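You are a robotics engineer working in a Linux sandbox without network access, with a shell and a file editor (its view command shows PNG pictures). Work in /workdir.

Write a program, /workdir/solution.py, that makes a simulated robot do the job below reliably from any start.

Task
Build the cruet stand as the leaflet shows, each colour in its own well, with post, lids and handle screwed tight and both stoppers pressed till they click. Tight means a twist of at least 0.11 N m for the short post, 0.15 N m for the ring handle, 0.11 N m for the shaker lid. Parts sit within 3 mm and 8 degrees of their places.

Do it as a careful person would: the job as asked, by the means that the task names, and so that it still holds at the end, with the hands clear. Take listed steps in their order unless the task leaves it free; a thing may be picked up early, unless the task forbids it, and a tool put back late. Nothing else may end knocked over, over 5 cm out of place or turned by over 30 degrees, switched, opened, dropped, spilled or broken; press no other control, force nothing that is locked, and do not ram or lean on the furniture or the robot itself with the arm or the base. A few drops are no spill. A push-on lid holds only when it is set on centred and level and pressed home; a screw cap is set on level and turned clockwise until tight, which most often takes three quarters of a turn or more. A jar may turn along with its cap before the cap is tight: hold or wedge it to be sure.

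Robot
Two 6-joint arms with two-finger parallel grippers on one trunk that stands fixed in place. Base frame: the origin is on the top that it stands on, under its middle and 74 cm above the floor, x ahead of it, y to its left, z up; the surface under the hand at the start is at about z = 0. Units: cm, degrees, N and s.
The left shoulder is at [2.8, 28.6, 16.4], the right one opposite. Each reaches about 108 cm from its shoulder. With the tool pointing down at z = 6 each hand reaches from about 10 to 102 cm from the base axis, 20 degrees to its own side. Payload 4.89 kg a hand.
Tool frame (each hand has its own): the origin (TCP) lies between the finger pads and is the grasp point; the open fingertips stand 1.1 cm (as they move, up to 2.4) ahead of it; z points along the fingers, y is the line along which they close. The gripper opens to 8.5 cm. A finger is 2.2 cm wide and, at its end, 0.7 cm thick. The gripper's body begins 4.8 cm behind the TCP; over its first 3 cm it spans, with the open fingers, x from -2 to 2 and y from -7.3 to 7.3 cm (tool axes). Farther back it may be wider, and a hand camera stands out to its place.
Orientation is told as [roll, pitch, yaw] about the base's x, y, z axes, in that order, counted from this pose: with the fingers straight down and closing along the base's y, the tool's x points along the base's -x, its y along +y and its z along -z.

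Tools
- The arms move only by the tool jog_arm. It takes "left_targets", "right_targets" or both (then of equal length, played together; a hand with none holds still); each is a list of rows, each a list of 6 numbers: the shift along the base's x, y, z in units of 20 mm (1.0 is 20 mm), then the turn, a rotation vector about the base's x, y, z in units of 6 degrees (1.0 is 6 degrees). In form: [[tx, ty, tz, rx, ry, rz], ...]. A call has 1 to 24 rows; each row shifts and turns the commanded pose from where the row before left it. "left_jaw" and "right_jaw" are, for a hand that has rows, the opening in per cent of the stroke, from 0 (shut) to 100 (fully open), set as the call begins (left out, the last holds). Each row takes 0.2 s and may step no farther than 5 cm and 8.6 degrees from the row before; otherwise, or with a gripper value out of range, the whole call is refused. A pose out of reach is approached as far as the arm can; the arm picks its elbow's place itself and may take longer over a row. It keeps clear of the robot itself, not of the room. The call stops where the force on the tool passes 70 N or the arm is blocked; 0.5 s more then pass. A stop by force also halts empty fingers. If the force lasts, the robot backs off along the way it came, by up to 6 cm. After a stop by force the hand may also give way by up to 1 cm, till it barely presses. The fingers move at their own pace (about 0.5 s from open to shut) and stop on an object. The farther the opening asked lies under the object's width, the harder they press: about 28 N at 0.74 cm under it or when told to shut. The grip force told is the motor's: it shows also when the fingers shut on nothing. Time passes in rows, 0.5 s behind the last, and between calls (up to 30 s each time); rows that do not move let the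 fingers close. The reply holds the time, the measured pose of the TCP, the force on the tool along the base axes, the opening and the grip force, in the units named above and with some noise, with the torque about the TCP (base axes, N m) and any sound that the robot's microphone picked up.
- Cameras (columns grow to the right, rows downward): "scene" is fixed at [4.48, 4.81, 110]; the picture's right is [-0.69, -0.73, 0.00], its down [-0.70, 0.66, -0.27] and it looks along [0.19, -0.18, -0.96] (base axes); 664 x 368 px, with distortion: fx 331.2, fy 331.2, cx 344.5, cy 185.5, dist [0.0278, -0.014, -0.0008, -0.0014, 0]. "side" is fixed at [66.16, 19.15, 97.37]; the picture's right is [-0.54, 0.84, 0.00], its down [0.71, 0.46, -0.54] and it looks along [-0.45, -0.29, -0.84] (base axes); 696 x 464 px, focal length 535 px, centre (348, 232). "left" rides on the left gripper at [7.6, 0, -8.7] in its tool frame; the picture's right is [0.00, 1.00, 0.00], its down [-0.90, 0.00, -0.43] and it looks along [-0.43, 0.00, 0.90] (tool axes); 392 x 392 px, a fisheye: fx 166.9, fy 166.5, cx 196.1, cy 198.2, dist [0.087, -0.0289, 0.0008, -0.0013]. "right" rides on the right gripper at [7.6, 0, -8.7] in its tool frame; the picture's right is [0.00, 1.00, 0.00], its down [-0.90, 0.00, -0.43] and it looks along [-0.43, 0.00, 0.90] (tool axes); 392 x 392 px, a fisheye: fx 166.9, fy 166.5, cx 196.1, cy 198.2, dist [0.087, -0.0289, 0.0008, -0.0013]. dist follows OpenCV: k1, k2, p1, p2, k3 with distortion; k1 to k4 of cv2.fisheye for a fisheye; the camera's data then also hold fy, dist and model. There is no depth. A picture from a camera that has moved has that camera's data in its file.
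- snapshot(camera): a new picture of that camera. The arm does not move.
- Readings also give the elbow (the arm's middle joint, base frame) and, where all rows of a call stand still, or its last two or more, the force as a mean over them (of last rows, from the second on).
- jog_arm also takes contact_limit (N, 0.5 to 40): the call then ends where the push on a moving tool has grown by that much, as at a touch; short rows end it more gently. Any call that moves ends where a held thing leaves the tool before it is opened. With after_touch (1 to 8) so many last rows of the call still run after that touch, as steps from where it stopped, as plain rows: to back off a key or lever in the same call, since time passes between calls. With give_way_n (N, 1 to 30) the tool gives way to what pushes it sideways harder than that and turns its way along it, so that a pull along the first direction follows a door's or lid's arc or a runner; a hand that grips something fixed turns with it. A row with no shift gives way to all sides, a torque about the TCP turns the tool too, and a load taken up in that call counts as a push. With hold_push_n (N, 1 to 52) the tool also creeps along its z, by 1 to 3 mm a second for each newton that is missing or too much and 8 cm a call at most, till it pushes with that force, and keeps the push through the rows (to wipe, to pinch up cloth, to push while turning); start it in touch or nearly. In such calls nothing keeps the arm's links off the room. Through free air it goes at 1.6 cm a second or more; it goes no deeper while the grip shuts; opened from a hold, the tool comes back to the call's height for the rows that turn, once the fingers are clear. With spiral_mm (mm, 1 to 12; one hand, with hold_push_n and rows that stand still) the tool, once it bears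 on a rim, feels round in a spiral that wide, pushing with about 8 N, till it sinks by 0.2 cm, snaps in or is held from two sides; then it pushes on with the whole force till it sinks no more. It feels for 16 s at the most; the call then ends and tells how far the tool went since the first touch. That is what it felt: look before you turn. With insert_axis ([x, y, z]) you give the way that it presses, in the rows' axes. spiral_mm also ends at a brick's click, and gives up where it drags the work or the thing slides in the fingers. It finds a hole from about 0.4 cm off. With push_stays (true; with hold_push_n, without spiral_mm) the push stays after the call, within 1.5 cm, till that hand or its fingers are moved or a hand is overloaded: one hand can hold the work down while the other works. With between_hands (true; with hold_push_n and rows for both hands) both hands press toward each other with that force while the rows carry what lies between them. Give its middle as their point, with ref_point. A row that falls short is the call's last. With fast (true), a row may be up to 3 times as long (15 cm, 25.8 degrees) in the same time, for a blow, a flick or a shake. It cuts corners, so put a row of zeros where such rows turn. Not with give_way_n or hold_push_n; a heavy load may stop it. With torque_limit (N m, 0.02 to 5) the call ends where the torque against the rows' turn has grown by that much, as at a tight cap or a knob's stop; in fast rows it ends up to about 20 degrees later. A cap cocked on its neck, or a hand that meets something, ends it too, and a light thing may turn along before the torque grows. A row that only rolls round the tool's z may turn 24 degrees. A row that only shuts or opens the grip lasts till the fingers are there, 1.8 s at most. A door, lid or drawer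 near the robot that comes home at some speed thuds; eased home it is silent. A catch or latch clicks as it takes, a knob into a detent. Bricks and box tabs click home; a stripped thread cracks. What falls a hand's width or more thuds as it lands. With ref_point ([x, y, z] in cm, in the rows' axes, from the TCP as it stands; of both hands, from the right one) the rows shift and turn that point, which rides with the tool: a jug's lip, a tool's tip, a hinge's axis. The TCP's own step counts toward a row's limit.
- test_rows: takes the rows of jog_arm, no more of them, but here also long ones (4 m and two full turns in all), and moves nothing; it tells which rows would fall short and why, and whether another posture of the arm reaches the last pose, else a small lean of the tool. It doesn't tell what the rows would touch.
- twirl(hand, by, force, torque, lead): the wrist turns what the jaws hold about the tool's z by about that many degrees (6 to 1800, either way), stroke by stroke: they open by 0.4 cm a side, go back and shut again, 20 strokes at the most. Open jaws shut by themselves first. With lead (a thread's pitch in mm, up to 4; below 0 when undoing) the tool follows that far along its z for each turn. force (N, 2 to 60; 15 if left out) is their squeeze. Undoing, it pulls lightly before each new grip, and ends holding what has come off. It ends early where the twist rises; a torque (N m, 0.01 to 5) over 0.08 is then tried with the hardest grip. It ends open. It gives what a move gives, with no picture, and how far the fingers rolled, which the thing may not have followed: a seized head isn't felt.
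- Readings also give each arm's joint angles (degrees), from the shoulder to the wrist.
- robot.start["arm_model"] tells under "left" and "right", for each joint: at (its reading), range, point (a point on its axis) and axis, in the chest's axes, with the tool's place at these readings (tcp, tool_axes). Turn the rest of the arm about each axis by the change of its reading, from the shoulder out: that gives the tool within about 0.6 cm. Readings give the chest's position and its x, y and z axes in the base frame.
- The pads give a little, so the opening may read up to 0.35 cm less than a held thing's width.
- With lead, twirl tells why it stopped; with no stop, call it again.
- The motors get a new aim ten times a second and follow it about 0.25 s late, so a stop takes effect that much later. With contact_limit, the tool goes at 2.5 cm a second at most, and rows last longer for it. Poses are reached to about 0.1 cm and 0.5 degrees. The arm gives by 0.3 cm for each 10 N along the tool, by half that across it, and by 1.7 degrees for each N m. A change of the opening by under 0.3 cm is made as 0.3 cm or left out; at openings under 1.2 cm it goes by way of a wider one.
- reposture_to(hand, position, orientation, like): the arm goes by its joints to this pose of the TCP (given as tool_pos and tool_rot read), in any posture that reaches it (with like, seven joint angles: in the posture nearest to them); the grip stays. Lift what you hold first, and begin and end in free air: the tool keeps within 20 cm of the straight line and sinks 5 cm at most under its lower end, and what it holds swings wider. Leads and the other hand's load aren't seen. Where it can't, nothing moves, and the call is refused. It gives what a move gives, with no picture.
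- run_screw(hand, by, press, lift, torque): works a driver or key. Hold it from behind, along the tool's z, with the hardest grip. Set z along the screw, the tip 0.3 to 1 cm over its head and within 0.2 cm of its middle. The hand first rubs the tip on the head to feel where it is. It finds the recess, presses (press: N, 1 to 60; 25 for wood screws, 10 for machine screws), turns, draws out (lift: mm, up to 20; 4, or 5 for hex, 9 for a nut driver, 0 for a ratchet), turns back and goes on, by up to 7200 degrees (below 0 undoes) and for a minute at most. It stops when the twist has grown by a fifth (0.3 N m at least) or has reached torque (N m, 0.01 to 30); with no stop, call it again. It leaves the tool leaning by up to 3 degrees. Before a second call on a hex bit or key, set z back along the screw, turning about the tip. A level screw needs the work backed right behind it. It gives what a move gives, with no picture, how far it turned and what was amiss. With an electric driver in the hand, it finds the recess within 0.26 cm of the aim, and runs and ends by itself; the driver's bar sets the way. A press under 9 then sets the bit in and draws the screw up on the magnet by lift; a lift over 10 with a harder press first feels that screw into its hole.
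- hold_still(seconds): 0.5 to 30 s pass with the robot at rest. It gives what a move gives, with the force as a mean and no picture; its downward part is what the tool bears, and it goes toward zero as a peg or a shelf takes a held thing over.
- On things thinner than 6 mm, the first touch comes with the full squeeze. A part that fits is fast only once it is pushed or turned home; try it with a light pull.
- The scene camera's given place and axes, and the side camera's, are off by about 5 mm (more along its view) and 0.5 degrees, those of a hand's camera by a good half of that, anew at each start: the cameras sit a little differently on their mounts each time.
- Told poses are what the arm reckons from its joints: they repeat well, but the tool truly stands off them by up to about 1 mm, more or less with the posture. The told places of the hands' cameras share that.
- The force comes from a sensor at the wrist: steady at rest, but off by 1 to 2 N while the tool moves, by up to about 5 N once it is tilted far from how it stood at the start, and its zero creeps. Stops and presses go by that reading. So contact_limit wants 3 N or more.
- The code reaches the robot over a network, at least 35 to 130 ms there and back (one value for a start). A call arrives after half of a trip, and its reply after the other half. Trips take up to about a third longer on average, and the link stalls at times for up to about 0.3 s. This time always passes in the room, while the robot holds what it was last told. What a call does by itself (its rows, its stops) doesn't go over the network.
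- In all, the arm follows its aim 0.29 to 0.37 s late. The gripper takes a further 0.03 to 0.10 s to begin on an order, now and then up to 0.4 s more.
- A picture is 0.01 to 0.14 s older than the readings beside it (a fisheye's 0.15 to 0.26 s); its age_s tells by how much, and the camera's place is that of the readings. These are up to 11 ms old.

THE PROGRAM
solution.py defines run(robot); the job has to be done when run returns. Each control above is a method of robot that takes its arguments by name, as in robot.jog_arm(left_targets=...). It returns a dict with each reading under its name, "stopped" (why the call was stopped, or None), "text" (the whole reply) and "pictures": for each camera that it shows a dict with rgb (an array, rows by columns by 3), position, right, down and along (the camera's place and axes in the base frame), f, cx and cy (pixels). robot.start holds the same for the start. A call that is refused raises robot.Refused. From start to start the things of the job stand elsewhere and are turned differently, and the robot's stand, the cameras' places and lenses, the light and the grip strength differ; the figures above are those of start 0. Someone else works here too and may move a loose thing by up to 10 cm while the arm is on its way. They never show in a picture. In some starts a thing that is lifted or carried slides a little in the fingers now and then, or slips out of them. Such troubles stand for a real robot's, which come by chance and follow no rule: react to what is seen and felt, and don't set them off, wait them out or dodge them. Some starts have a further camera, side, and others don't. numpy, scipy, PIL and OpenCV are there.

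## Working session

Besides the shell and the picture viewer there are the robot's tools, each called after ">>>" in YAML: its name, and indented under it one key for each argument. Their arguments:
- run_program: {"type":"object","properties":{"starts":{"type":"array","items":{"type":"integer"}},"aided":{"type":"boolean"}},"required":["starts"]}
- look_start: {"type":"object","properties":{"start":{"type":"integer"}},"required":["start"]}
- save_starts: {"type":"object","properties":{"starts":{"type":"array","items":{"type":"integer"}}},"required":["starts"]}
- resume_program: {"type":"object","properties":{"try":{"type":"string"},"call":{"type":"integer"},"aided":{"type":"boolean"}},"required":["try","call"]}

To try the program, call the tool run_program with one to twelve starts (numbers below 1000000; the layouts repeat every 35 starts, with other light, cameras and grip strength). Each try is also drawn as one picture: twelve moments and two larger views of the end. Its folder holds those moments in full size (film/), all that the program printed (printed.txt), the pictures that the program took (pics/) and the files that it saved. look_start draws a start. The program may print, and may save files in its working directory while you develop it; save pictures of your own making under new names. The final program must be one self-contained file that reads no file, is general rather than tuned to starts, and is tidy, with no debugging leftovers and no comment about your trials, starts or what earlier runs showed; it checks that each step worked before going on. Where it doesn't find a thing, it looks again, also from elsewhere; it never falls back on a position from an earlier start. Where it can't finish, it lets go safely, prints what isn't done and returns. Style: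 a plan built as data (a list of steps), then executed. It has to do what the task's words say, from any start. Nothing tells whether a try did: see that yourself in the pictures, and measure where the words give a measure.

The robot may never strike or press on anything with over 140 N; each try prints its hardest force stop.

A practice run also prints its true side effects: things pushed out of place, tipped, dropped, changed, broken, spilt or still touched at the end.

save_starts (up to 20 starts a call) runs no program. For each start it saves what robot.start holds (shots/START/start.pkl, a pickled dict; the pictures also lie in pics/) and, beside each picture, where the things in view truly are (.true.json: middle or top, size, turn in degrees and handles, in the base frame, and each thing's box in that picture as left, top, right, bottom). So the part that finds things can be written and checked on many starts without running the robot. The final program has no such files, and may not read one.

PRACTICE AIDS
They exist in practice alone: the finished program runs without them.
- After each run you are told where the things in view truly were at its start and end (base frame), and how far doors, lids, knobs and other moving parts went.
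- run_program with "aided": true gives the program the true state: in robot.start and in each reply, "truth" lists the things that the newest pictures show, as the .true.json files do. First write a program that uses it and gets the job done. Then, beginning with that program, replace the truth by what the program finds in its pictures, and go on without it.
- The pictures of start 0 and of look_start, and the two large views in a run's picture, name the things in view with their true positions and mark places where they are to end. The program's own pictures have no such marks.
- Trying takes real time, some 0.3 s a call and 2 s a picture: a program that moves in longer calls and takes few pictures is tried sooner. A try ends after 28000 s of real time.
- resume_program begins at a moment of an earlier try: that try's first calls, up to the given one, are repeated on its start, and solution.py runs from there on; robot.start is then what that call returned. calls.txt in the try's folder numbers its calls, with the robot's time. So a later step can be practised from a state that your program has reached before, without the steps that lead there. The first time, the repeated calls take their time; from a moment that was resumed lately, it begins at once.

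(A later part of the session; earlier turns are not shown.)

```bash
cd /workdir && cat src/40_vision.py src/45_edges.py
```

```text
# ----------------------------------------------------------------------------- reading the pictures

def blur(image, sigma):
    return cv2.GaussianBlur(image, (0, 0), sigma).reshape(image.shape)


def against_mat(rgb):
    """Log red/green, log blue/green and log brightness of each pixel, less those of the green mat round it."""
    light = np.log(rgb.astype(np.float32) + 10)
    tint = np.dstack([blur(light[..., c] - light[..., 1], 0.6) for c in (0, 2)] + [light[..., 1]])
    green = (tint[..., 0] < -0.03) & (tint[..., 0] + tint[..., 1] < -0.14) & (tint[..., 1] > -0.5) & (tint[..., 2] > 4)
    mat = whole = np.median(tint[green], 0) if green.sum() > 500 else np.float32([-0.13, -0.22, 5.1])
    for tolerance in (0.12, 0.07):
        off = tint - mat
        bare = ((np.hypot(off[..., 0], off[..., 1]) < tolerance) & (np.abs(off[..., 2]) < 0.55)).astype(np.float32)[..., None]
        mat = (blur(tint * bare, 9) + 0.02 * whole) / (blur(bare, 9) + 0.02)
    return tint - mat


def colour_maps(tint):
    """For each colour of the parts: 1 where a pixel has it, 0 on the mat, about a half on anything else."""
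    red, blue, light = np.moveaxis(tint, 2, 0)
    hue, strength = np.degrees(np.arctan2(blue, red)), np.hypot(red, blue)
    foreign = np.clip(ramp(strength, 0.02, 0.14) + ramp(light, 0.15, 0.5) + ramp(-light, 0.3, 0.8), 0, 1)
    coloured, dark = ramp(strength, 0.04, 0.08), ramp(-light, 0.15, 0.5)
    grey = np.maximum(ramp(hue, 0, 25) * ramp(-hue, -88, -70) * ramp(-strength, -0.45, -0.33), 1 - coloured)
    warm = ramp(-hue, -25, -5) * ramp(hue, -58, -45) * coloured
    deep = warm * ramp(red - 0.4 * light, 0.38, 0.55)
    shares = {'grey': grey, 'white': grey * (1 - dark), 'wood': warm * (1 - 0.5 * deep), 'red': deep,
              'yellow': ramp(-hue, 42, 55) * coloured, 'blue': ramp(hue, 62, 76) * coloured}
    maps = {name: foreign * (0.5 + 0.5 * share) for name, share in shares.items()}
    return {**maps, 'black': np.maximum(0.5 * foreign, dark * ramp(-strength, -0.35, -0.25)), 'mat': 1 - foreign}


class View:
    """One picture of a hand's fisheye camera."""

    def __init__(self, picture, mount, balls, solids):
        """`mount` corrects the camera's told place; the balls and solids (the robot) block the sight."""
        self.told = Pose(picture['position'], np.stack([picture[k] for k in ('right', 'down', 'along')], 1))
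        self.camera = self.told @ mount
        self.focus, self.centre = np.array([picture['f'], picture['fy']]), np.array([picture['cx'], picture['cy']])
        self.lens = np.r_[picture['dist'][::-1], 1]
        self.tint = against_mat(picture['rgb'])
        self.maps = colour_maps(self.tint)
        self.shape = self.tint.shape[:2]
        self.shadows = {}

        offset = (np.indices(self.shape)[::-1].transpose(1, 2, 0) - self.centre) / self.focus
        radius, angles = np.linalg.norm(offset, axis=2) + 1e-9, np.linspace(0, 1.3, 200)
        angle = np.interp(radius, angles * np.polyval(self.lens, angles ** 2), angles)
        self.rays = np.dstack([offset * (np.sin(angle) / radius)[..., None], np.cos(angle)]) @ self.camera.R.T
        robot = self.behind_balls(balls) | self.behind(solids, 0.8)
        robot |= ndimage.binary_dilation(ndimage.binary_dilation(robot, iterations=6, mask=self.tint[..., 2] < -0.6))
        self.free = ndimage.binary_opening((radius * self.focus[0] < self.shape[0] / 2 - 8) & ~robot, iterations=3)

    def pixels(self, points, camera=None):
        camera = camera or self.camera
        local = (points - camera.p) @ camera.R
        across = np.hypot(local[..., 0], local[..., 1]) + 1e-9
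        angle = np.minimum(np.arctan2(across, local[..., 2]), 1.5)
        return local[..., :2] * (angle * np.polyval(self.lens, angle ** 2) / across)[..., None] * self.focus + self.centre

    def sample(self, image, points):
        """The image at a two-dimensional array of points in the room."""
        return cv2.remap(image.astype(np.float32), self.pixels(points).astype(np.float32), None, cv2.INTER_LINEAR)

    def worth(self, points):
        """The weight of this view at these points: high from near by and from straight above."""
        offset = self.camera.p - points
        return (40 * offset[..., 2] / (offset ** 2).sum(-1)) ** 2

    def behind_balls(self, balls):
        offset = balls[:, :3] - self.camera.p
        reach = (offset ** 2).sum(1) - balls[:, 3] ** 2
        offset = offset[reach > 0] / np.sqrt(reach[reach > 0])[:, None]
        hit = (self.rays[::2, ::2].astype(np.float32) @ offset.T.astype(np.float32)).max(2) > 1
        return cv2.dilate(cv2.resize(hit.astype(np.uint8), self.shape[::-1], interpolation=cv2.INTER_NEAREST), np.ones((5, 5))) > 0

    def behind(self, solids, margin):
        mask = np.zeros(self.shape, np.uint8)
        for solid in solids:
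            points = solid.skin(margin)
            points = points[unit(points - self.camera.p) @ self.camera.R[:, 2] > 0.1]
            if len(points) > 2:
                cv2.fillConvexPoly(mask, cv2.convexHull(np.round(self.pixels(points) * 8).astype(np.int32)), 1, shift=3)
        return mask > 0

    def clear_of(self, things):
        """The pixels that show neither the robot nor any of these things."""
        clear = self.free.copy()
        for thing in things:
            if thing.pose is not None:
                if thing.pose not in self.shadows:
                    self.shadows[thing.pose] = self.behind(thing.solids(), 0.01 * np.linalg.norm(thing.pose.p - self.camera.p))
                clear &= ~self.shadows[thing.pose]
        return clear

    def keep_to(self, outline):
        """Gives up the pixels that look past the table's convex outline."""
        ground = self.camera.p[:2] + self.rays[..., :2] * (self.camera.p[2] / np.maximum(-self.rays[..., 2:], 0.01))
        self.free &= inside(outline, ground) > 0.7


def inside(outline, points):
    """How deep the points lie within a convex outline that runs counter-clockwise."""
    sides = unit(np.roll(outline, -1, 0) - outline)
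    normals = np.stack([-sides[:, 1], sides[:, 0]], 1)
    return (points[..., :2] @ normals.T - (outline * normals).sum(1)).min(-1)


def circle(x, y, radius, z, step=15.0):
    return heading(np.arange(0.0, 360, step)) * radius + [x, y, z]


def plane(centre, radius, step, z):
    """A square of points, with x along the columns and y along the rows."""
    ticks = np.arange(-int(radius / step), int(radius / step) + 1) * step
    x, y = np.meshgrid(centre[0] + ticks, centre[1] + ticks)
    return np.dstack([x, y, np.full_like(x, z)])


def fuse(views, masks, colour, points):
    """How well each point is seen at all (0 to 1), and that times the mean of a colour's map over the views."""
    total = np.zeros(points.shape[:2] + (2,), np.float32)
    for view, mask in zip(views, masks):
        total += view.sample(np.dstack([mask, view.maps[colour] * mask]), points) * view.worth(points)[..., None]
    return np.moveaxis(total / (total[..., :1] + 0.08), 2, 0)


def table_outline(views):
    points = plane([35, 0], 90, 1.0, 0)
    seen, mat = fuse(views, [v.free for v in views], 'mat', points)
    bare = ndimage.binary_opening((mat > 0.7 * seen) & (seen > 0.25), iterations=2)
    labels, _ = ndimage.label(ndimage.binary_dilation(bare, iterations=2))
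    sizes = np.bincount(labels[bare], minlength=1)
    hull = cv2.convexHull(points[bare & (sizes[labels] > 0.1 * sizes.max())][:, :2].astype(np.float32), clockwise=False)
    return cv2.approxPolyDP(hull, 0.5, True)[:, 0].astype(float)


class Figure:
    """A part resting in one way, to be matched against views by its silhouette."""

    def __init__(self, kind, rest):
        solids = sorted((s.moved(rest) for s in kind.look or kind.solids), key=lambda s: round(s.pose.p[2], 1))
        skin = np.concatenate([s.skin(0) for s in solids])
        lying = abs(rest.R[2, 2]) < 0.7
        self.middle = (skin.min(0) + skin.max(0)) / 2 if lying else at_height(rest.p, solids[0].pose.p[2])
        self.rest = rest.shifted(-self.middle)
        self.patches = [(s.colour, s.skin(0) - self.middle) for s in solids]
        self.patches += [('mat', self.rest(circle(x, y, r, 0.2))) for x, y, r in kind.holes]
        self.colours = sorted({s.colour for s in solids})
        self.radius = np.linalg.norm((skin - self.middle)[:, :2], axis=1).max()
        self.round = kind.width > 0 and not (lying or kind.holes)

    def silhouettes(self, eye, yaws, step):
        """Yaws x rows x columns x colours: the part as an eye sees it on the level of its middle."""
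        turns, outlines = Rotation.from_euler('z', np.c_[yaws], degrees=True).as_matrix(), []
        for _, points in self.patches:
            points = points @ turns.transpose(0, 2, 1)
            outlines.append((eye + (points - eye) * eye[2] / (eye[2] - points[..., 2:]))[..., :2] / step)
        softness = 0.003 * np.linalg.norm(eye) / step + 0.4
        pad = int(max(np.abs(o).max() for o in outlines) + 2 * softness + 1)
        side = 2 * pad + 1
        drawn, labels = np.zeros((len(yaws), 4 * side, 4 * side), np.uint8), {c: k + 1 for k, c in enumerate(self.colours)}
        for (colour, _), outline in zip(self.patches, outlines):
            for image, corners in zip(drawn, np.round(((outline + pad) * 4 + 1.5) * 16).astype(np.int32)):
                cv2.fillConvexPoly(image, cv2.convexHull(corners), labels.get(colour, 0), shift=4)
        strips = [cv2.resize(np.float32(np.concatenate(drawn) == k), None, fx=0.25, fy=0.25, interpolation=cv2.INTER_AREA)
                  for k in labels.values()]
        return blur(np.dstack(strips), softness).reshape(len(yaws), side, side, -1)

    def gains(self, view, mask, centre, reach, step, yaws):
        """Over rows, columns and yaws: the gain in this view, the most it could be, and that if nothing were hidden."""
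        drawn = self.silhouettes(view.camera.p - centre, yaws, step)
        side, square = drawn.shape[1], drawn.sum(3) ** 2
        layers = np.dstack([mask] + [view.maps[colour] * mask for colour in self.colours])
        layers = view.sample(layers, plane(centre, (int(reach / step) + side / 2) * step, step, centre[2]))
        windows = np.lib.stride_tricks.sliding_window_view(layers, (side, side), (0, 1))
        most = np.tensordot(windows[:, :, 0], square, ((2, 3), (1, 2)))
        found = np.tensordot(windows[:, :, 1:], drawn, ((2, 3, 4), (3, 1, 2)))
        return np.array([2 * found - most, most, 0 * most + square.sum((1, 2))]) * step ** 2


class Match:
    """A guess at a part's pose that is narrowed down, level by level.

    gain: the area of the right colour that the part explains, less the mat that it would cover;
    quality: the gain as a share of the most it could be; seen: the share of the part that was in sight.
    """

    def __init__(self, figure, centre, reach, yaw=0.0, swing=180.0):
        self.figure, self.centre, self.reach, self.yaw, self.swing = figure, at_height(centre, figure.middle[2]), reach, yaw, swing
        self.step = max(figure.radius / 16, 0.3)
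        self.gain = self.quality = self.seen = 0.0

    @property
    def pose(self):
        return Pose(self.centre, turn(UP, self.yaw)) @ self.figure.rest

    def narrow(self, views, masks):
        figure, step = self.figure, self.step
        near = plane(self.centre, figure.radius, figure.radius / 3, self.centre[2])
        worth = np.array([v.worth(self.centre) * v.sample(v.free, near).mean() for v in views]) + 1e-6
        best = np.argsort(-worth)[:6]
        pitch = min(np.degrees(1.5 * step / figure.radius), 15)
        yaws = [0.0] if figure.round else self.yaw + np.arange(-int(self.swing / pitch), int(self.swing / pitch) + 1) * pitch
        gain, most, whole = sum(figure.gains(views[i], masks[i], self.centre, self.reach, step, yaws) * worth[i] for i in best)
        row, column, k = top = np.unravel_index(gain.argmax(), gain.shape)
        self.centre = self.centre + np.array([column - len(gain) // 2, row - len(gain) // 2, 0]) * step
        self.yaw, self.reach, self.swing, self.step = yaws[k], 2.1 * step, 1.6 * pitch, step / 2
        self.gain = gain[top] / (worth[best].sum() + 0.05)
        self.quality, self.seen = gain[top] / max(most[top], 1e-3), most[top] / whole[top]


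def best_match(views, masks, matches):
    for _ in range(3):
        for match in matches:
            match.narrow(views, masks)
        matches.sort(key=lambda m: -m.gain)
        matches = [m for m in matches if m.gain >= matches[0].gain - 0.3 * abs(matches[0].gain)]
    return matches[0] if matches else None


def resting_ways(kind):
    standing = [] if kind is HANDLE else [Pose([0, 0, 0])]
    return standing + [on_side(UP * kind.axis_height, 0)] * kind.rolls


def guesses(views, masks, kind, centre, reach):
    """Matches that start from the strongest blobs of the part's colour."""
    main = max(kind.look or kind.solids, key=lambda s: s.area)
    size = min(np.sqrt(main.area) / 2, 5.0)
    points = plane(centre, reach, 0.5, min(main.pose.p[2], 2.0))
    colour = blur(fuse(views, masks, main.colour, points)[1], 1.4 * size)
    peaks = (colour == ndimage.maximum_filter(colour, int(4 * size) + 3)) & (colour > max(0.1, 0.25 * colour.max()))
    places = points[peaks][np.argsort(-colour[peaks])][:3 if size > 2 else 8]
    figures = [Figure(kind, rest) for rest in resting_ways(kind)]
    swing, share = (35, 1.0) if kind is LEAFLET else (180, 1.0 if kind is HANDLE else 0.4)
    return [Match(figure, place, share * figure.radius + 1, 0, swing) for place in places for figure in figures]
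# ----------------------------------------------------------------------------- measuring the foot and the plate

def nudged(pose, change):
    """The pose after a small shift (cm) and turn (degrees) in its own frame."""
    return pose @ Pose(change[:3], Rotation.from_rotvec(change[3:6], degrees=True).as_matrix())


class Rim:
    """The upper edges of the foot or the plate, and the channel of the tint in which they stand out."""

    def __init__(self, kind, channel):
        self.channel, self.height = channel, 2 * kind.solids[0].half[2]
        inner = np.array([LENGTH / 2 - CORNER, WIDTH / 2 - CORNER, 0])
        points, normals = [], []
        for angle in range(0, 360, 90):
            out, along = heading(angle), heading(angle + 90)
            for t in np.linspace(-1, 1, 24):
                points.append(inner * (out + along * t) + out * CORNER)
                normals.append(out)
        for x, y, r in kind.holes:
            ring = circle(0, 0, 1, 0, 360 / round(9 * r))
            points += list(ring * r + [x, y, 0])
            normals += list(-ring)
        self.points, self.normals = np.array(points) + UP * self.height, np.array(normals)

    def sightings(self, view, mask, camera, pose, reach):
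        """Edge points of the model, their normals, and the rays (camera frame) on which the picture shows them."""
        facing = ((pose.inverse()(camera.p) - self.points) * self.normals).sum(1) > 0
        points, step = self.points - np.outer(facing, UP) * self.height, 0.04
        offsets = np.arange(-reach - 0.2, reach + 0.21, step)
        lines = view.camera(camera.inverse()(pose(points[:, None] + self.normals[:, None] * offsets[:, None])))
        drop = -ndimage.gaussian_filter1d(view.sample(view.tint[..., self.channel], lines), 3, axis=1, order=1) / step
        k, rows = drop[:, 4:-4].argmax(1) + 4, np.arange(len(points))
        before, peak, after = drop[rows, k - 1], drop[rows, k], drop[rows, k + 1]
        good = (view.sample(mask, lines).min(1) > 0.99) & (peak > 0.12) & (peak >= np.maximum(before, after))
        shift = offsets[k] + step * (after - before) / (4 * peak - 2 * before - 2 * after + 1e-9)
        rays = camera.inverse()(pose(points + self.normals * shift[:, None]))
        return points[good], self.normals[good], rays[good]

    def fit(self, views, masks, pose, slack=(9, 9, 0, 0, 0, 9), mount=None, reach=0.9):
        """Fits the pose, within its slack, and if a mount is given that too.

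        Returns the pose, the mount and how many edge points a view has close to the fitted model, on average.
        """
        spread = np.r_[slack, 0.1, np.array([0.3, 0.3, 0.3, 0.3, 0.3, 0.3]) * (mount is not None)]

        def placed(x):
            x = x * spread
            cameras = [view.camera if mount is None else view.told @ nudged(mount, x[7:]) for view in views]
            return nudged(pose, x), cameras, x[6]

        def misfit(x):
            at, cameras, fringe = placed(x)
            gaps = []
            for camera, (points, normals, rays) in zip(cameras, seen):
                eye = at.inverse() @ camera
                rays = rays @ eye.R.T
                hits = eye.p + rays * ((points[:, 2] - eye.p[2]) / rays[:, 2])[:, None]
                gaps.append((((hits - points) * normals).sum(1) - fringe) / (0.003 * np.linalg.norm(eye.p) + 0.03))
            return np.concatenate(gaps + [x])

        x = np.zeros(13)
        for span in (reach, 0.45, 0.25):
            at, cameras, _ = placed(x)
            seen = [self.sightings(view, mask, camera, at, span) for view, mask, camera in zip(views, masks, cameras)]
            x = optimize.least_squares(misfit, x, loss='cauchy', f_scale=span * 3, max_nfev=30).x
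        close = (np.abs(misfit(x)[:-13]) < 1).sum() / len(views)
        return placed(x)[0], mount and nudged(mount, (x * spread)[7:]), close


FOOT_RIM, PLATE_RIM = Rim(FOOT, 0), Rim(PLATE, 1)


def well_contrast(views, masks, pose):
    """How much darker the wells' rims are than the wood round them, if the foot lies like this."""
    found = []
    for view, mask in zip(views, masks):
        for x, y, r in WELLS.values():
            rings = pose(np.array([circle(x, y, r + d, FOOT_TOP) for d in (0.35, 0.05, -0.05, -0.15, -0.25)]))
            light = view.sample(view.tint[..., 2], rings)
            found += list(np.minimum(light[0] - light[1:].min(0), 0.3)[view.sample(mask, rings).min(0) > 0.99])
    return np.mean(found or [0])
```

```bash
cd /workdir && cat src/50_arm.py src/60_cell.py
```

```text
# ----------------------------------------------------------------------------- moving an arm

LINK_GAP = 2.6          # kept between the arm's links and the things
PARKED = [np.array([psi, -25, 85, 60, 90, 0.0]) for psi in (-35, -70, 0)]


class Trouble(Exception):
    """Something did not work; the step may be tried again."""


def lowest(balls):
    return (balls[..., 2] - balls[..., 3]).min(-1)


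def ball_gap(a, b):
    d = np.linalg.norm(a[..., :, None, :3] - b[..., None, :, :3], axis=-1)
    return (d - a[..., :, None, 3] - b[..., None, :, 3]).min((-1, -2))


class Arm:
    def __init__(self, cell, side):
        start = cell.robot.start
        self.cell, self.side, self.other = cell, side, None
        self.kin = Kinematics(start['arm_model'][side], np.array(start['chest position']))
        self.load = None        # the thing in the fingers
        self.hold = None        # its pose in the tool frame
        self.read(start)
        self.aim = self.pose    # what the arm was last told; rows count from there

    def read(self, reply):
        def value(key):
            return np.array(reply[f'{self.side}_{key}'])

        self.pose = Pose(value('tool_pos'), Rotation.from_euler('xyz', value('tool_rot'), degrees=True).as_matrix() @ DOWN)
        self.q = np.delete(value('joint angles'), 2)
        self.width, self.force, self.torque = float(value('width')), value('wrist_force'), value('wrist_torque')

    @property
    def load_pose(self):
        return self.pose @ self.hold

    def tool_for(self, load_pose):
        return load_pose @ self.hold.inverse()

    # -- plain moves

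    def rows(self, poses):
        steps = [a.step_to(b) for a, b in zip([self.aim] + poses, poses)]
        return {f'{self.side}_targets': [[*map(float, d / 2), *map(float, w / 6)] for d, w in steps]}

    def jog(self, poses, opening=None, **options):
        """Plays a row for each pose. True if a limit among the options ended them."""
        if opening is not None:
            options[f'{self.side}_jaw'] = float(np.clip(100 * opening / STROKE, 0, 100))
        for first in range(0, len(poses), 24):
            way = [self.aim] + poses[first:first + 24]
            reply = self.cell.call('jog_arm', **self.rows(way[1:]), **options)
            why = reply['stopped'] or 'out of reach' * ('out of reach' in reply['text'])
            self.aim = self.pose if why else way[-1]
            if 'lies on the row' in reply['text']:
                passed = [pose for a, b in zip(way, way[1:]) for pose in a.line_to(b, 0.04, 0.5)]
                self.aim = min(passed, key=self.pose.distance)
            if self.load and self.width < self.load.kind.width / 2:
                part, part.last = self.load, self.load_pose.p
                self.load = self.hold = None
                raise Trouble(f'the {part.name} has slipped out of the fingers')
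            if 'asked' in why:
                return True
            if why:
                raise Trouble(f'the {self.side} arm stopped: {why}')
        return False

    def go(self, goal, pace=3.0, rest=0, **options):
        return self.jog(self.aim.line_to(goal, pace, 7.0) + [goal] * rest, **options)

    def shift(self, d, pace=3.0, rest=0, **options):
        return self.go(self.aim.shifted(d), pace, rest, **options)

    def touch(self, depth, force=4.5, pace=0.2):
        return self.shift(-UP * depth, pace, contact_limit=force)

    def descend(self, goal):
        """Goes over the goal, then straight down to it, heeding any touch on the way."""
        over = Pose(at_height(goal.p, max(goal.p[2], self.aim.p[2])), goal.R)
        if self.aim.distance(over) > 0.3:
            self.go(over, rest=1)
        if self.go(goal, 0.8, contact_limit=6):
            raise Trouble(f'the {self.side} hand met something on its way down')

    def roll(self, deg, pace=22.0, sink=0.0, **options):
        """Turns about the tool's z (clockwise from above), sinking along it meanwhile."""
        z, shares = self.aim.R[:, 2], np.linspace(0, 1, 1 + int(np.ceil(abs(deg) / pace)))[1:]
        return self.jog([self.aim.turned(z, deg * t).shifted(z * sink * t) for t in shares], **options)

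    def grip(self, opening):
        self.jog([self.aim] * 2, opening)

    def rest(self):
        self.jog([self.aim] * 2)

    def settle(self, goal):
        """Goes to a pose, and shifts for what the tool's slight lean there does to the load's lower end."""
        self.go(goal, rest=2)
        lean = np.cross(np.radians(self.pose.step_to(goal)[1]), self.load_pose.p - self.pose.p)
        if np.linalg.norm(lean) > 0.03:
            self.shift(lean, rest=1)

    # -- looking ahead

    def outline(self, q):
        p, R, links = self.kin.chain(np.atleast_2d(q))
        return np.concatenate([links, carried(palm_balls(STROKE / 2), p, R)], 1)

    def room(self, q, opening, beside=None, spare=(), cruising=False):
        """For each set of joint angles, the least free gap in cm; below 0 the posture is not safe.

        `beside` is the other arm's posture. The fingers may touch the things in `spare`.
        """
        room = (self.kin.slack(q) - 3) / 4
        ok = room > -0.5
        if not ok.any():
            return room
        p, R, links = self.kin.chain(q[ok])
        fingers, palm = carried(finger_balls(opening), p, R), carried(palm_balls(opening), p, R)
        beside = self.other.q if beside is None else beside
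        solids, other = self.cell.solids(), self.other.outline(beside if beside.ndim == 1 else beside[ok])
        if cruising and self.load:
            balls = self.load.balls()
            balls[:, :3] = self.hold(balls[:, :3])
            palm = np.concatenate([palm, carried(balls, p, R)], 1)
        outer = np.concatenate([links[:, 28:], palm], 1)
        gaps = [room[ok], clearance(fingers, self.cell.solids(spare)) - 0.1, clearance(palm, solids) - 0.4,
                clearance(links, solids) - LINK_GAP, lowest(palm) - 0.4, lowest(links[:, 28:]) - 2.0,
                clearance(outer, self.cell.pedestals) - 2.0, clearance(links[:, 15:28], self.cell.pedestals) - 2.0,
                ball_gap(np.concatenate([links[:, 11:], palm], 1), other) - 2.5,
                ball_gap(outer, links[:, :11]) - 1.8, ball_gap(palm, links[:, 15:23]) - 1.0]
        if cruising:
            hand = np.concatenate([fingers, palm], 1)
            gaps += [lowest(hand) - self.cell.cruise + 1.0, clearance(hand, solids) - 1.2]
        room[ok] = np.min(gaps, 0)
        return room

    def joints(self, poses):
        return self.kin.joints(np.array([x.p for x in poses]), np.array([x.R for x in poses]))

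    def rate(self, ways, opening, **options):
        """The least room along each of several equally long lists of poses, and their joint angles."""
        q = self.joints([pose for way in ways for pose in way])
        room = self.room(q, opening, **options).reshape(len(ways), -1).min(1)
        q = q.reshape(len(ways), -1, 6)
        room[np.abs(np.diff(q, axis=1)).max((1, 2), initial=0) > 100] = -99
        return room, q

    def lifted(self, pose, floor, opening):
        """The pose, raised if need be till hand and load are above `floor`."""
        balls = [(pose, finger_balls(opening)), (pose, palm_balls(opening))]
        if self.load:
            balls.append((pose @ self.hold, self.load.balls()))
        low = min((frame(b[:, :3])[:, 2] - b[:, 3]).min() for frame, b in balls)
        return pose.shifted(UP * max(0.0, floor - low))

    def rise(self, extra=0.0):
        self.go(self.lifted(Pose(at_height(self.aim.p, self.pose.p[2]), self.aim.R), self.cell.cruise + extra, self.width))

    def route(self, goal, opening, then=()):
        """Legs of joint angles to the goal: up, across and down. None if no safe way is found."""
        here = self.room(self.q[None], self.width, spare=self.cell.things.values())[0]
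        for extra in (0, 4, 10, 18, 28):
            a, b = (self.lifted(x, self.cell.cruise + extra, opening) for x in (self.pose, goal))
            up, down = self.joints([self.pose] + self.pose.line_to(a, 2, 5)), self.joints([b] + b.line_to(goal, 2, 5))
            ends = np.concatenate([up, down])
            if self.room(ends, min(opening, self.width), spare=self.cell.things.values()).min() < min(here, 0) - 0.3:
                continue
            middle = (up[-1] + down[0]) / 2
            for via in (middle, np.r_[middle[0], PARKED[0][1:5], middle[5]], np.r_[middle[0], 5, 70, 75, 90, middle[5]]):
                n = 2 + int(np.abs([up[-1] - via, down[0] - via]).max() / 2)
                across = np.concatenate([np.linspace(up[-1], via, n), np.linspace(via, down[0], n)[1:]])
                if self.room(across, opening, cruising=True).min() >= min(here, 0) - 0.1:
                    legs = [up, across, down]
                    if self.accepted(legs, then):
                        return legs
        return None

    def poses(self, q):
        return [Pose(p, R) for p, R in zip(*self.kin.chain(q)[:2])]

    def accepted(self, legs, then):
        """Asks the controller whether it would follow the legs and then the given poses."""
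        up, across, down = legs
        picks = np.unique(np.linspace(0, len(across) - 1, 20 - len(then)).round().astype(int))
        poses = self.poses(np.concatenate([across[picks], down[-1:]])) + list(then)
        try:
            return 'short' not in self.cell.robot.test_rows(**self.rows(poses))['text']
        except self.cell.robot.Refused:
            return False

    def follow(self, legs, goal, opening):
        """Drives along legs of joint angles, easing in and out of each."""
        poses = []
        for q in legs:
            fine = self.poses(q)
            cost = [max(np.linalg.norm(d) / 4.4, np.linalg.norm(w) / 7.6)
                    for d, w in (a.step_to(b) for a, b in zip(fine, fine[1:]))]
            along = np.concatenate([[0], np.cumsum(cost)])
            if along[-1] > 0.01:
                n = int(np.ceil(along[-1] + 1.2))
                pace = np.minimum(1.0, 0.4 + 0.6 * np.minimum(np.arange(n), np.arange(n)[::-1]))
                marks = np.cumsum(pace) / pace.sum() * along[-1]
                poses += self.poses(np.stack([np.interp(marks, along, joint) for joint in q.T], 1))
        self.jog(poses + [goal] * 2, opening)

    def travel(self, goal, opening=None, then=()):
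        """Goes to the goal by a safe way; False, with nothing moved, if there is none."""
        legs = self.route(goal, self.width if opening is None else opening, then)
        if legs is None:
            return False
        self.follow(legs, goal, opening)
        return True

    def park(self, posture):
        if np.abs(self.q - posture)[:5].max() > 3 and not self.travel(self.poses(posture[None])[0]):
            raise Trouble(f'the {self.side} arm finds no way out')
# ----------------------------------------------------------------------------- the robot in its room

class Cell:
    """The two arms and what is known about the things round them."""

    def __init__(self, robot):
        self.robot = robot
        self.things = {name: Thing(name) for name in KINDS}
        self.foot, self.plate = self.things['foot'], self.things['plate']
        self.foot.fitted = True
        self.arms = [Arm(self, 'left'), Arm(self, 'right')]
        self.arms[0].other, self.arms[1].other = self.arms[::-1]
        self.pedestals = [rod(at_height(a.kin.base, 0), a.kin.base + UP * 6, 7.0) for a in self.arms]
        self.outline = None     # of the table
        self.wall = max(66.0, max(a.pose.p[0] for a in self.arms) + 9)
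        self.cruise = 13.5      # hands and loads travel above the tallest part
        self.heard = ''

    def call(self, name, **arguments):
        reply = getattr(self.robot, name)(**arguments)
        for arm in self.arms:
            arm.read(reply)
        self.heard += reply['text']
        return reply

    @property
    def stand(self):
        return [thing for thing in self.things.values() if thing.fitted]

    @property
    def missing(self):
        return [t for t in self.things.values() if t.pose is None and all(arm.load is not t for arm in self.arms)]

    def move_stand(self, old, new):
        """Takes note that the piece of the stand that was thought to be at `old` is at `new`."""
        change = new @ old.inverse()
        for thing in self.stand:
            thing.pose = change @ thing.pose

    def solids(self, without=()):
        solids = TRUNK + [box([self.wall, self.wall + 10], [-150, 150], [0, 150])]
        if self.things['leaflet'].pose is None:
            solids.append(box([44, self.wall], [-45, 45], [0, 27]))
        return solids + [s for thing in self.things.values() if thing not in without for s in thing.solids()]

    def from_shoulders(self, points):
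        return np.min([np.linalg.norm((points - arm.kin.base)[..., :2], axis=-1) for arm in self.arms], 0)

    def free_spots(self, part, radius, count=8):
        """Bare places on the table near the stand, with room for the fingers all round."""
        spots = plane([36, 0], 50, 2.0, 0).reshape(-1, 3)
        spots = spots[(inside(self.outline, spots) > radius + 5) & (self.from_shoulders(spots) > 25)]
        gap = clearance(beads(spots, spots + UP * 16, radius, 5), self.solids([part]))
        cost = 12 * np.maximum(0, 6.5 - gap) + 4 * np.maximum(0, 28 - self.from_shoulders(spots))
        cost += 3 * np.maximum(0, 24 - np.linalg.norm(spots, axis=1)) + 0.2 * np.abs(spots[:, 1])
        cost += 0.3 * np.linalg.norm(spots - self.foot.pose.p, axis=1)
        chosen = []
        for i in np.argsort(cost):
            if gap[i] > 2.5 and len(chosen) < count and all(np.linalg.norm(spots[i] - c) > 7 for c in chosen):
                chosen.append(spots[i])
        return chosen

    def parkings(self, arm):
        """Postures out of the way that this arm can swing to, the one it is in first."""
        def swings_to(posture):
            q = np.linspace(np.r_[arm.q[0], posture[1:]], posture, 25)
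            gaps = clearance(arm.kin.chain(q)[2][:, :6], self.solids())
            return gaps.min() >= min(LINK_GAP, gaps[0])

        postures = [p for p in PARKED if swings_to(p)] or [np.r_[arm.q[0], PARKED[0][1:]]]
        return sorted(postures, key=lambda p: np.abs(arm.q - p)[:5].max() > 3)

    def choices(self, ways, opening, spare=(), arms=None, bonus=0.0):
        """Yields (arm, the other arm's posture, index) for the safe ones among lists of tool poses, best first."""
        found = []
        for rank in range(len(PARKED)):
            for arm in arms or self.arms:
                for beside in self.parkings(arm.other)[rank:rank + 1]:
                    room, q = arm.rate(ways, opening, beside=beside, spare=spare)
                    score = np.minimum(room, 1.0) + bonus - 0.3 * rank - 0.002 * np.abs(q[:, :, 5]).max(1)
                    score -= 0.004 * np.abs(q[:, 0, 2] - 110) + 0.15 * (np.abs(arm.other.q - beside)[:5].max() > 3)
                    found += [(score[i], arm, beside, i) for i in np.nonzero(room > 0)[0]]
            found.sort(key=lambda c: -c[0])
            while found and (found[0][0] > 0.1 or rank == len(PARKED) - 1):
                yield found.pop(0)[1:]
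```

```bash
cd /workdir && cat src/70_eyes.py src/80_skills.py
```

```text
# ----------------------------------------------------------------------------- looking

YAWS = np.arange(0.0, 360, 15)
LOOKOUTS = ((26, 52), (50, 38), (44, 10), (22, 10), (6, 20))
LARGE = ('leaflet', 'foot', 'block', 'plate', 'vinegar', 'oil')


class Eyes:
    """Finds the things with the hands' cameras and keeps the cell's knowledge of them true."""

    def __init__(self, cell):
        self.cell, self.things = cell, cell.things
        self.mounts = {arm: Pose([0, 0, 0]) for arm in cell.arms}
        self.calibrated = set()
        self.stand_moved = False

    # -- taking pictures

    def shoot(self, arm, hide_load=True):
        arm.rest()
        picture = self.cell.robot.snapshot(camera=arm.side)['pictures'][arm.side]
        balls, solids = [], TRUNK + self.cell.pedestals
        for each in self.cell.arms:
            own = each is arm
            hand = np.concatenate([finger_balls(each.width), palm_balls(each.width)[:-4 if own else None]])
            balls.append(np.c_[each.pose(hand[:, :3]), hand[:, 3] + 0.15])
            balls.append(each.kin.chain(each.q[None])[2][0, :-8 if own else None] + [0, 0, 0, 0.6])
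            if each.load and hide_load:
                solids = solids + [s.moved(each.load_pose) for s in each.load.kind.solids]
        view = View(picture, self.mounts[arm], np.concatenate(balls), solids)
        view.arm = arm
        if self.cell.outline is not None and hide_load:
            view.keep_to(self.cell.outline)
        return view

    def look_from(self, arm, eye):
        """A list with the view down from this place, or an empty one if the arm can't get there."""
        tilts = (0,) if arm.load else (25, 10)
        poses = [Pose(eye - R @ CAMERA, R) for R in (tool_axes(yaw, tilt) for tilt in tilts for yaw in YAWS)]
        room, q = arm.rate([[pose] for pose in poses], arm.width, cruising=True)
        cost = np.abs(q[:, 0] - arm.q).sum(1) + 80 * (np.arange(len(poses)) // len(YAWS))
        for i in [i for i in np.argsort(cost) if room[i] > 0.3][:3]:
            if arm.travel(poses[i]):
                return [self.shoot(arm)]
        return []

    def first_views(self):
        """Views that need no swing of a shoulder, which could sweep over a part not yet seen."""
        views = []
        for arm in self.cell.arms:
            arm.shift(UP * max(1.0, 34 - arm.pose.p[2]))
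        for arm in self.cell.arms:
            swing, mirror = arm.q[0], arm.kin.mirror
            for radius, tilt in ((42, 5), (20, 25)):
                place = arm.kin.base + (heading(swing) * radius + heading(swing + 90) * arm.kin.side) * mirror
                arm.travel(Pose(at_height(place, 33), tool_axes(swing * mirror[1], tilt)))
                views.append(self.shoot(arm))
        return views

    def views_of_table(self, shift=0.0):
        views = []
        for arm in self.cell.arms:
            arm.other.park(self.cell.parkings(arm.other)[0])
            for x, y in LOOKOUTS:
                views += self.look_from(arm, np.array([x + shift, (shift - y) * arm.kin.mirror[1], 41.0]))
        return views

    def views_round(self, place):
        views = []
        for arm in sorted(self.cell.arms, key=lambda a: np.linalg.norm(place - a.kin.base) + 30 * bool(a.load)):
            if len(views) < 2:
                arm.other.park(self.cell.parkings(arm.other)[0])
                for angle in (60, 180, 300):
                    views += self.look_from(arm, at_height(place + heading(angle) * 9, 37))
        return views

    # -- finding things

    def masks(self, views, *shown):
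        return [view.clear_of([t for t in self.things.values() if t not in shown]) for view in views]

    def identify(self, views, things, centre=(35, 0), reach=70):
        """Places these things anew; the one that explains the most of the pictures is placed first."""
        hope, fresh = {}, {}
        for thing in things:
            thing.pose, hope[thing] = None, 1.3 * sum(s.area for s in thing.kind.solids)
        while hope:
            thing = max(hope, key=hope.get)
            if thing not in fresh:
                masks = self.masks(views)
                fresh[thing] = best_match(views, masks, guesses(views, masks, thing.kind, centre, reach))
                hope[thing] = fresh[thing].gain if fresh[thing] else 0
                continue
            if hope.pop(thing) > 1 and fresh[thing].quality > 0.3:
                thing.pose, fresh = fresh[thing].pose, {}

    def match_again(self, views, thing, reach=1.2, swing=15):
        """Matches the thing, or the whole stand if it is the foot, near its recorded pose."""
        group = self.cell.stand if thing is self.cell.foot else [thing]
        solids = [s.moved(thing.pose.inverse()) for member in group for s in member.solids()]
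        figure = Figure(Kind(solids) if len(group) > 1 else thing.kind, thing.pose)
        return best_match(views, self.masks(views, *group), [Match(figure, figure.middle, reach, 0, swing)])

    def survey(self):
        views = self.first_views()
        self.identify(views, [self.things[name] for name in LARGE])
        views += self.views_of_table()
        outline = table_outline(views)
        for view in views:
            view.keep_to(outline)
        self.identify(views, self.things.values())
        if self.cell.foot.pose is None:
            raise Trouble('the foot is not in sight')
        self.cell.outline, self.cell.wall = outline, outline[:, 0].max()
        self.calibrate()
        for view in views:
            view.camera = view.told @ self.mounts[view.arm]
        for thing in self.loose():
            thing.pose = self.match_again(views, thing).pose

    def loose(self):
        return [t for t in self.things.values() if t.pose is not None and not t.fitted and t.kind is not LEAFLET]

    def search(self):
        """Looks for what is missing: round where it was, then over the whole table."""
        if self.stand_moved:
            self.find_stand()
        for thing in self.cell.missing:
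            if thing.pose is None and thing.last is not None:
                near = [t for t in self.cell.missing if t.last is not None and np.linalg.norm(t.last - thing.last) < 25]
                self.identify(self.views_round(thing.last), near, thing.last, 26)
        for shift in (0.0, 5.0):
            if any(thing.kind not in (LEAFLET, BLOCK) for thing in self.cell.missing):
                self.identify(self.views_of_table(shift), self.cell.missing)

    def lose(self, *things):
        for thing in things:
            if thing.fitted:
                self.stand_moved = True
            else:
                thing.last, thing.pose = thing.pose.p, None
        raise Trouble(f'no longer in its place: {", ".join(thing.name for thing in things)}')

    def check(self, arm, place, part=None, view=None):
        """Makes sure that the things round a place are still there. True if the part was among those seen."""
        view, gone, seen = view or self.shoot(arm), [], []
        for thing in self.loose() + [self.cell.foot]:
            middle = thing.pose(UP * thing.kind.height / 2)
            sight = view.camera.p - middle
            if np.linalg.norm((middle - place)[:2]) < 20 and sight[2] > max(0.8 * np.hypot(*sight[:2]), thing.kind.height / 2 + 3):
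                match = self.match_again([view], thing)
                drift = np.linalg.norm(match.pose(UP * thing.kind.height / 2) - middle)
                if match.quality < -0.1 or drift > 1.5:
                    gone += [thing] * bool(self.match_again([view], thing, 0, 0).seen > 0.5)
                elif match.quality > 0.25 and match.seen > (0.15 if thing is part else 0.6) and not thing.fitted:
                    thing.pose = match.pose
                    seen.append(thing)
        if gone:
            self.lose(*gone)
        return part in seen

    def look_over(self, arm, part):
        middle = part.pose(UP * part.kind.height / 2)
        return any(self.check(arm, middle, part, view) for view in self.look_from(arm, at_height(middle, self.cell.cruise + 15)))

    # -- measuring the stand

    def calibrate(self):
        """Finds how each camera sits on its hand, from views of the foot's edges with the wrist turned all round."""
        foot = self.cell.foot
        for arm in [arm for arm in self.cell.arms if arm not in self.calibrated]:
            arm.other.park(self.cell.parkings(arm.other)[0])
            swing, views = arm.joints([Pose(foot.pose.p + UP * 16, DOWN)])[0, 0], []
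            for roll, offset in ((-135, [0, 4, 16]), (-45, [5, -4, 20]), (45, [0, -4, 20]), (135, [5, 4, 16])):
                R = tool_axes((np.nan_to_num(swing) - roll) * arm.kin.mirror[1])
                if arm.travel(Pose(foot.pose.p + R @ DOWN @ offset, R)):
                    views.append(self.shoot(arm))
            if len(views) > 2:
                masks = self.masks(views, foot)
                pose, mount, close = FOOT_RIM.fit(views, masks, foot.pose, mount=self.mounts[arm], reach=1.3)
                if close < 55:
                    self.lose(foot)
                for view in views:
                    view.camera = view.told @ mount
                foot.pose = max(pose, pose.turned(UP, 180), key=lambda p: well_contrast(views, masks, p))
                self.mounts[arm] = mount
                self.calibrated.add(arm)
        if not self.calibrated:
            raise Trouble('no hand gets a close view of the foot')

    def fit_stand(self, views, ignore=0.0):
        """Corrects the stand's pose, if by more than `ignore`, by its upper edges. False if the views don't show them."""
        top, rim = (self.cell.plate, PLATE_RIM) if self.cell.plate.fitted else (self.cell.foot, FOOT_RIM)
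        pose, _, close = rim.fit(views, self.masks(views, self.cell.foot, top), top.pose)
        if close > 28 and pose.distance(top.pose) > ignore:
            self.cell.move_stand(top.pose, pose)
        return close > 28

    def measure_stand(self, arm, ignore=0.0):
        view = self.shoot(arm)
        if not self.fit_stand([view], ignore):
            self.lose(self.cell.foot)
        self.check(arm, self.cell.foot.pose.p, view=view)

    def find_stand(self):
        foot = self.cell.foot
        views = self.views_round(foot.pose.p)
        match = self.match_again(views, foot, 13, 50) if views else None
        if not match or match.quality < 0.4:
            raise Trouble('the stand is not in sight')
        self.cell.move_stand(foot.pose, match.pose)
        self.fit_stand(views)
        self.stand_moved = False

    def measure_plate(self, arm):
        """Corrects how the plate is turned in the fingers."""
        view = self.shoot(arm, hide_load=False)
        pose, _, close = PLATE_RIM.fit([view], [view.free], arm.load_pose, slack=(0.1, 0.1, 0.1, 1, 1, 9))
        if close < 40:
            raise Trouble('the plate does not hang as it was taken')
        arm.hold = arm.pose.inverse() @ arm.load_pose.turned(UP, wrap(pose.yaw - arm.load_pose.yaw))
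# ----------------------------------------------------------------------------- handling the parts

HEIGHTS = (0, 2, 5, 9, 14)


def stack(pose, heights=HEIGHTS):
    return [pose.shifted(UP * h) for h in heights]


def ways_to(places, hold, sweep=0):
    """For each place, the tool poses that bring a held part down to it and then turn it clockwise by `sweep`."""
    tools = [place @ hold.inverse() for place in places]
    return [stack(tool, HEIGHTS[::-2]) + [tool.turned(UP, -a) for a in range(20, sweep + 21, 20) if sweep] for tool in tools]


class Handler:
    """Picks parts up, stands them upright and carries them."""

    def __init__(self, robot):
        self.cell = Cell(robot)
        self.things = self.cell.things
        self.eyes = Eyes(self.cell)

    def reach(self, arm, beside, part, grip, opening):
        """Brings the open fingers round the part, looking on the way. False if the arm can't get there."""
        arm.other.park(beside)
        sure = (part.pose @ grip).R[2, 2] > -0.95 and self.eyes.look_over(arm, part)
        if not arm.travel(arm.lifted(part.pose @ grip, self.cell.cruise, opening), opening, then=[part.pose @ grip]):
            return False
        balls = part.balls()
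        top = (part.pose(balls[:, :3])[:, 2] + balls[:, 3]).max()
        for floor in (top + 0.8, top + 0.5):
            sure |= self.eyes.check(arm, part.pose.p, part)
            goal = part.pose @ grip
            if arm.rate([stack(goal)], opening, spare=[part])[0][0] < -0.15:
                raise Trouble(f'no room round the {part.name}')
            arm.descend(arm.lifted(goal, floor, opening))
        if not sure:
            self.eyes.lose(part)
        arm.descend(goal)
        return True

    def close_on(self, arm, part, hold):
        arm.grip(0)
        if abs(arm.width - part.kind.width) > 0.4:
            arm.grip(max(arm.width, part.kind.width) + 1.2)
            self.eyes.lose(part)
        arm.load, arm.hold, part.pose = part, hold, None

    def let_go(self, arm, wider=1.0):
        part, part.pose = arm.load, arm.load_pose
        arm.load = arm.hold = None
        arm.grip(part.kind.width + wider)

    def take_from_above(self, part, suits):
        """Grips an upright part twice, crosswise, which centres it. `suits(arm, hold)` vets the grip."""
        kind, opening = part.kind, part.kind.width + 1.3
        swings = [(yaw, quarter) for yaw in YAWS for quarter in (-90, 90)]
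        ways = [stack(part.pose @ kind.top_grip(yaw + quarter))[::-1]
                + [part.pose @ kind.top_grip(yaw + quarter * k / 4) for k in (3, 2, 1)]
                + stack(part.pose @ kind.top_grip(yaw), HEIGHTS[::2]) for yaw, quarter in swings]
        for arm, beside, i in itertools.islice(self.cell.choices(ways, opening, [part]), 60):
            yaw, quarter = swings[i]
            if suits(arm, kind.top_grip(yaw).inverse()) and self.reach(arm, beside, part, kind.top_grip(yaw + quarter), opening):
                arm.grip(0)
                centred = arm.pose.p
                arm.grip(opening - 0.3)
                arm.roll(quarter)
                across = (centred - arm.pose.p) @ arm.aim.R[:, 0]
                self.close_on(arm, part, Pose([across, 0, arm.pose.p[2]], arm.aim.R.T @ part.pose.R))
                return arm
        return None

    def slanted_grips(self, part):
        kind = part.kind
        if part.upright:
            depth, angles = 1.3, [(yaw, slant) for yaw in YAWS for slant in (25, 45, 60)]
        else:
            depth, angles = min(kind.axis_height - 0.15, 1.3), [(90, slant) for slant in (30, 45, 60, 70, 90, 115, 135)]
        grips = [(slant, kind.slanted_grip(yaw, slant, depth, flip)) for yaw, slant in angles for flip in (False, True)]
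        return grips + [(0, kind.top_grip(yaw)) for yaw in YAWS if part.upright]

    def resting_poses(self, part, upright):
        balls = part.balls()
        if upright:
            radius = (np.hypot(balls[:, 0], balls[:, 1]) + balls[:, 3]).max()
            return [Pose(spot, turn(UP, yaw)) for spot in self.cell.free_spots(part, radius) for yaw in YAWS[::2]]
        half = (balls[:, 2] + balls[:, 3]).max() / 2
        return [on_side(at_height(spot - heading(yaw) * half, part.kind.axis_height), yaw)
                for spot in self.cell.free_spots(part, half) for yaw in (90, 135, 180, 225, 270)]

    def move_aside(self, part):
        """Takes the part by any grip that fits and puts it on a free spot, upright if it can."""
        opening = part.kind.width + 1.3
        every = self.slanted_grips(part)
        stands = part.kind is not HANDLE
        for upright in [True] * stands + [False] * (not part.upright):
            grips = [(slant, grip) for slant, grip in every if slant <= 70 or not upright]
            places = self.resting_poses(part, upright)
            best = 0 if part.upright else 50 if upright else 90
            bonus = np.array([-0.008 * abs(slant - best) for slant, _ in grips])
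            ways = [stack(part.pose @ grip) for _, grip in grips]
            for arm, beside, i in itertools.islice(self.cell.choices(ways, opening, [part], bonus=bonus), 24):
                grip = grips[i][1]
                room, _ = arm.rate(ways_to(places, grip.inverse()), opening, beside=beside, spare=[part])
                if room.max() > 0.1 and self.reach(arm, beside, part, grip, opening):
                    self.close_on(arm, part, grip.inverse())
                    return self.put_down(arm, places)
        raise Trouble(f'no grip fits the {part.name}')

    def carry(self, arm, places, sweep=0):
        """Carries the load to where it hangs over the best of the places; returns that place."""
        part, opening = arm.load, arm.load.kind.width + 1.0
        arm.rise()
        ways = ways_to(places, arm.hold, sweep)
        bonus = np.array([-0.004 * np.linalg.norm(place.p - places[0].p) for place in places])
        for _, beside, i in itertools.islice(self.cell.choices(ways, opening, arms=[arm], bonus=bonus), 12):
            arm.other.park(beside)
            tool = arm.tool_for(places[i])
            if arm.travel(arm.lifted(tool.shifted(UP * 3), self.cell.cruise, arm.width), then=[tool]):
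                return places[i]
        raise Trouble(f'no way to carry the {part.name}')

    def put_down(self, arm, places):
        part = arm.load
        place = self.carry(arm, places)
        self.eyes.check(arm, place.p)
        arm.descend(arm.tool_for(place).shifted(UP * 2.0))
        if not arm.touch(3.0, force=3.5):
            raise Trouble(f'the {part.name} did not meet the table')
        self.let_go(arm, 1.3)
        part.pose = place
        arm.shift(-arm.pose.R[:, 2] * 2.5, pace=1.2)
        arm.rise()
        self.eyes.check(arm, place.p, part)

    def fetch(self, part, places, sweep=0):
        """Ends with the part hanging centred in a hand that can bring it to one of the places."""
        def suits(arm, hold):
            ways = ways_to(places, hold, sweep)
            return next(self.cell.choices(ways, part.kind.width + 1.0, [part], [arm]), None) is not None

        if part.kind is HANDLE:
            return self.fetch_handle(part)
        for _ in range(4):
            arm = self.take_from_above(part, suits) if part.upright else None
            if arm:
                return arm
            self.move_aside(part)
        raise Trouble(f'could not get hold of the {part.name}')

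    def meetings(self, giver, grip):
        """Places in the air where the other hand can take the upright handle by its ring, best first."""
        taker = giver.other
        held = [Pose([x, y, self.cell.cruise + 2], turn(UP, yaw)) for x in (28, 34, 40) for y in (-14, 0, 14) for yaw in YAWS]
        back = Pose([0, 0, -6])
        room, q = giver.rate([[h @ grip, h @ grip @ back] for h in held], 2.5, beside=PARKED[0], cruising=True)
        options = [(i, held[i] @ HANDLE.top_grip(yaw)) for i in np.nonzero(room > 0.3)[0] for yaw in (0, 180)]
        if not options:
            return []
        beside = np.repeat([q[i, 0] for i, _ in options], 2, axis=0)
        other, _ = taker.rate([stack(pose, (0, 7)) for _, pose in options], 2.5, beside=beside)
        score = [min(room[i], r, 3.0) - 0.01 * np.linalg.norm(held[i].p[:2] - [34, 0]) for (i, _), r in zip(options, other)]
        return [(held[options[k][0]], options[k][1]) for k in np.argsort(score)[::-1][:6] if other[k] > 0]

    def hand_over(self, giver):
        """The other hand takes the handle from above by its ring."""
        part, taker = giver.load, giver.other
        giver.rise()
        for held, ring in self.meetings(giver, giver.hold.inverse()):
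            if not giver.travel(giver.tool_for(held)):
                continue
            giver.settle(giver.tool_for(held))
            if taker.travel(ring.shifted(UP * 7), 2.6, then=[ring]):
                taker.descend(ring)
                taker.grip(0)
                if abs(taker.width - HANDLE.width) > 0.3:
                    taker.grip(2.6)
                    raise Trouble('the fingers did not find the ring')
                taker.load, taker.hold = part, taker.pose.inverse() @ giver.load_pose
                giver.load = giver.hold = None
                giver.grip(2.6)
                giver.shift(-giver.pose.R[:, 2] * 6)
                return taker
        raise Trouble('the hands find no place to meet')

    def fetch_handle(self, part):
        for _ in range(3):
            grips = self.slanted_grips(part)
            bonus = np.array([-0.01 * abs(slant - 90) for slant, _ in grips])
            ways = [stack(part.pose @ grip) for _, grip in grips]
            for arm, beside, i in itertools.islice(self.cell.choices(ways, 2.2, [part], bonus=bonus), 12):
                grip = grips[i][1]
                if self.meetings(arm, grip) and self.reach(arm, beside, part, grip, 2.2):
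                    self.close_on(arm, part, grip.inverse())
                    return self.hand_over(arm)
            self.move_aside(part)
        raise Trouble('could not get hold of the handle')
```

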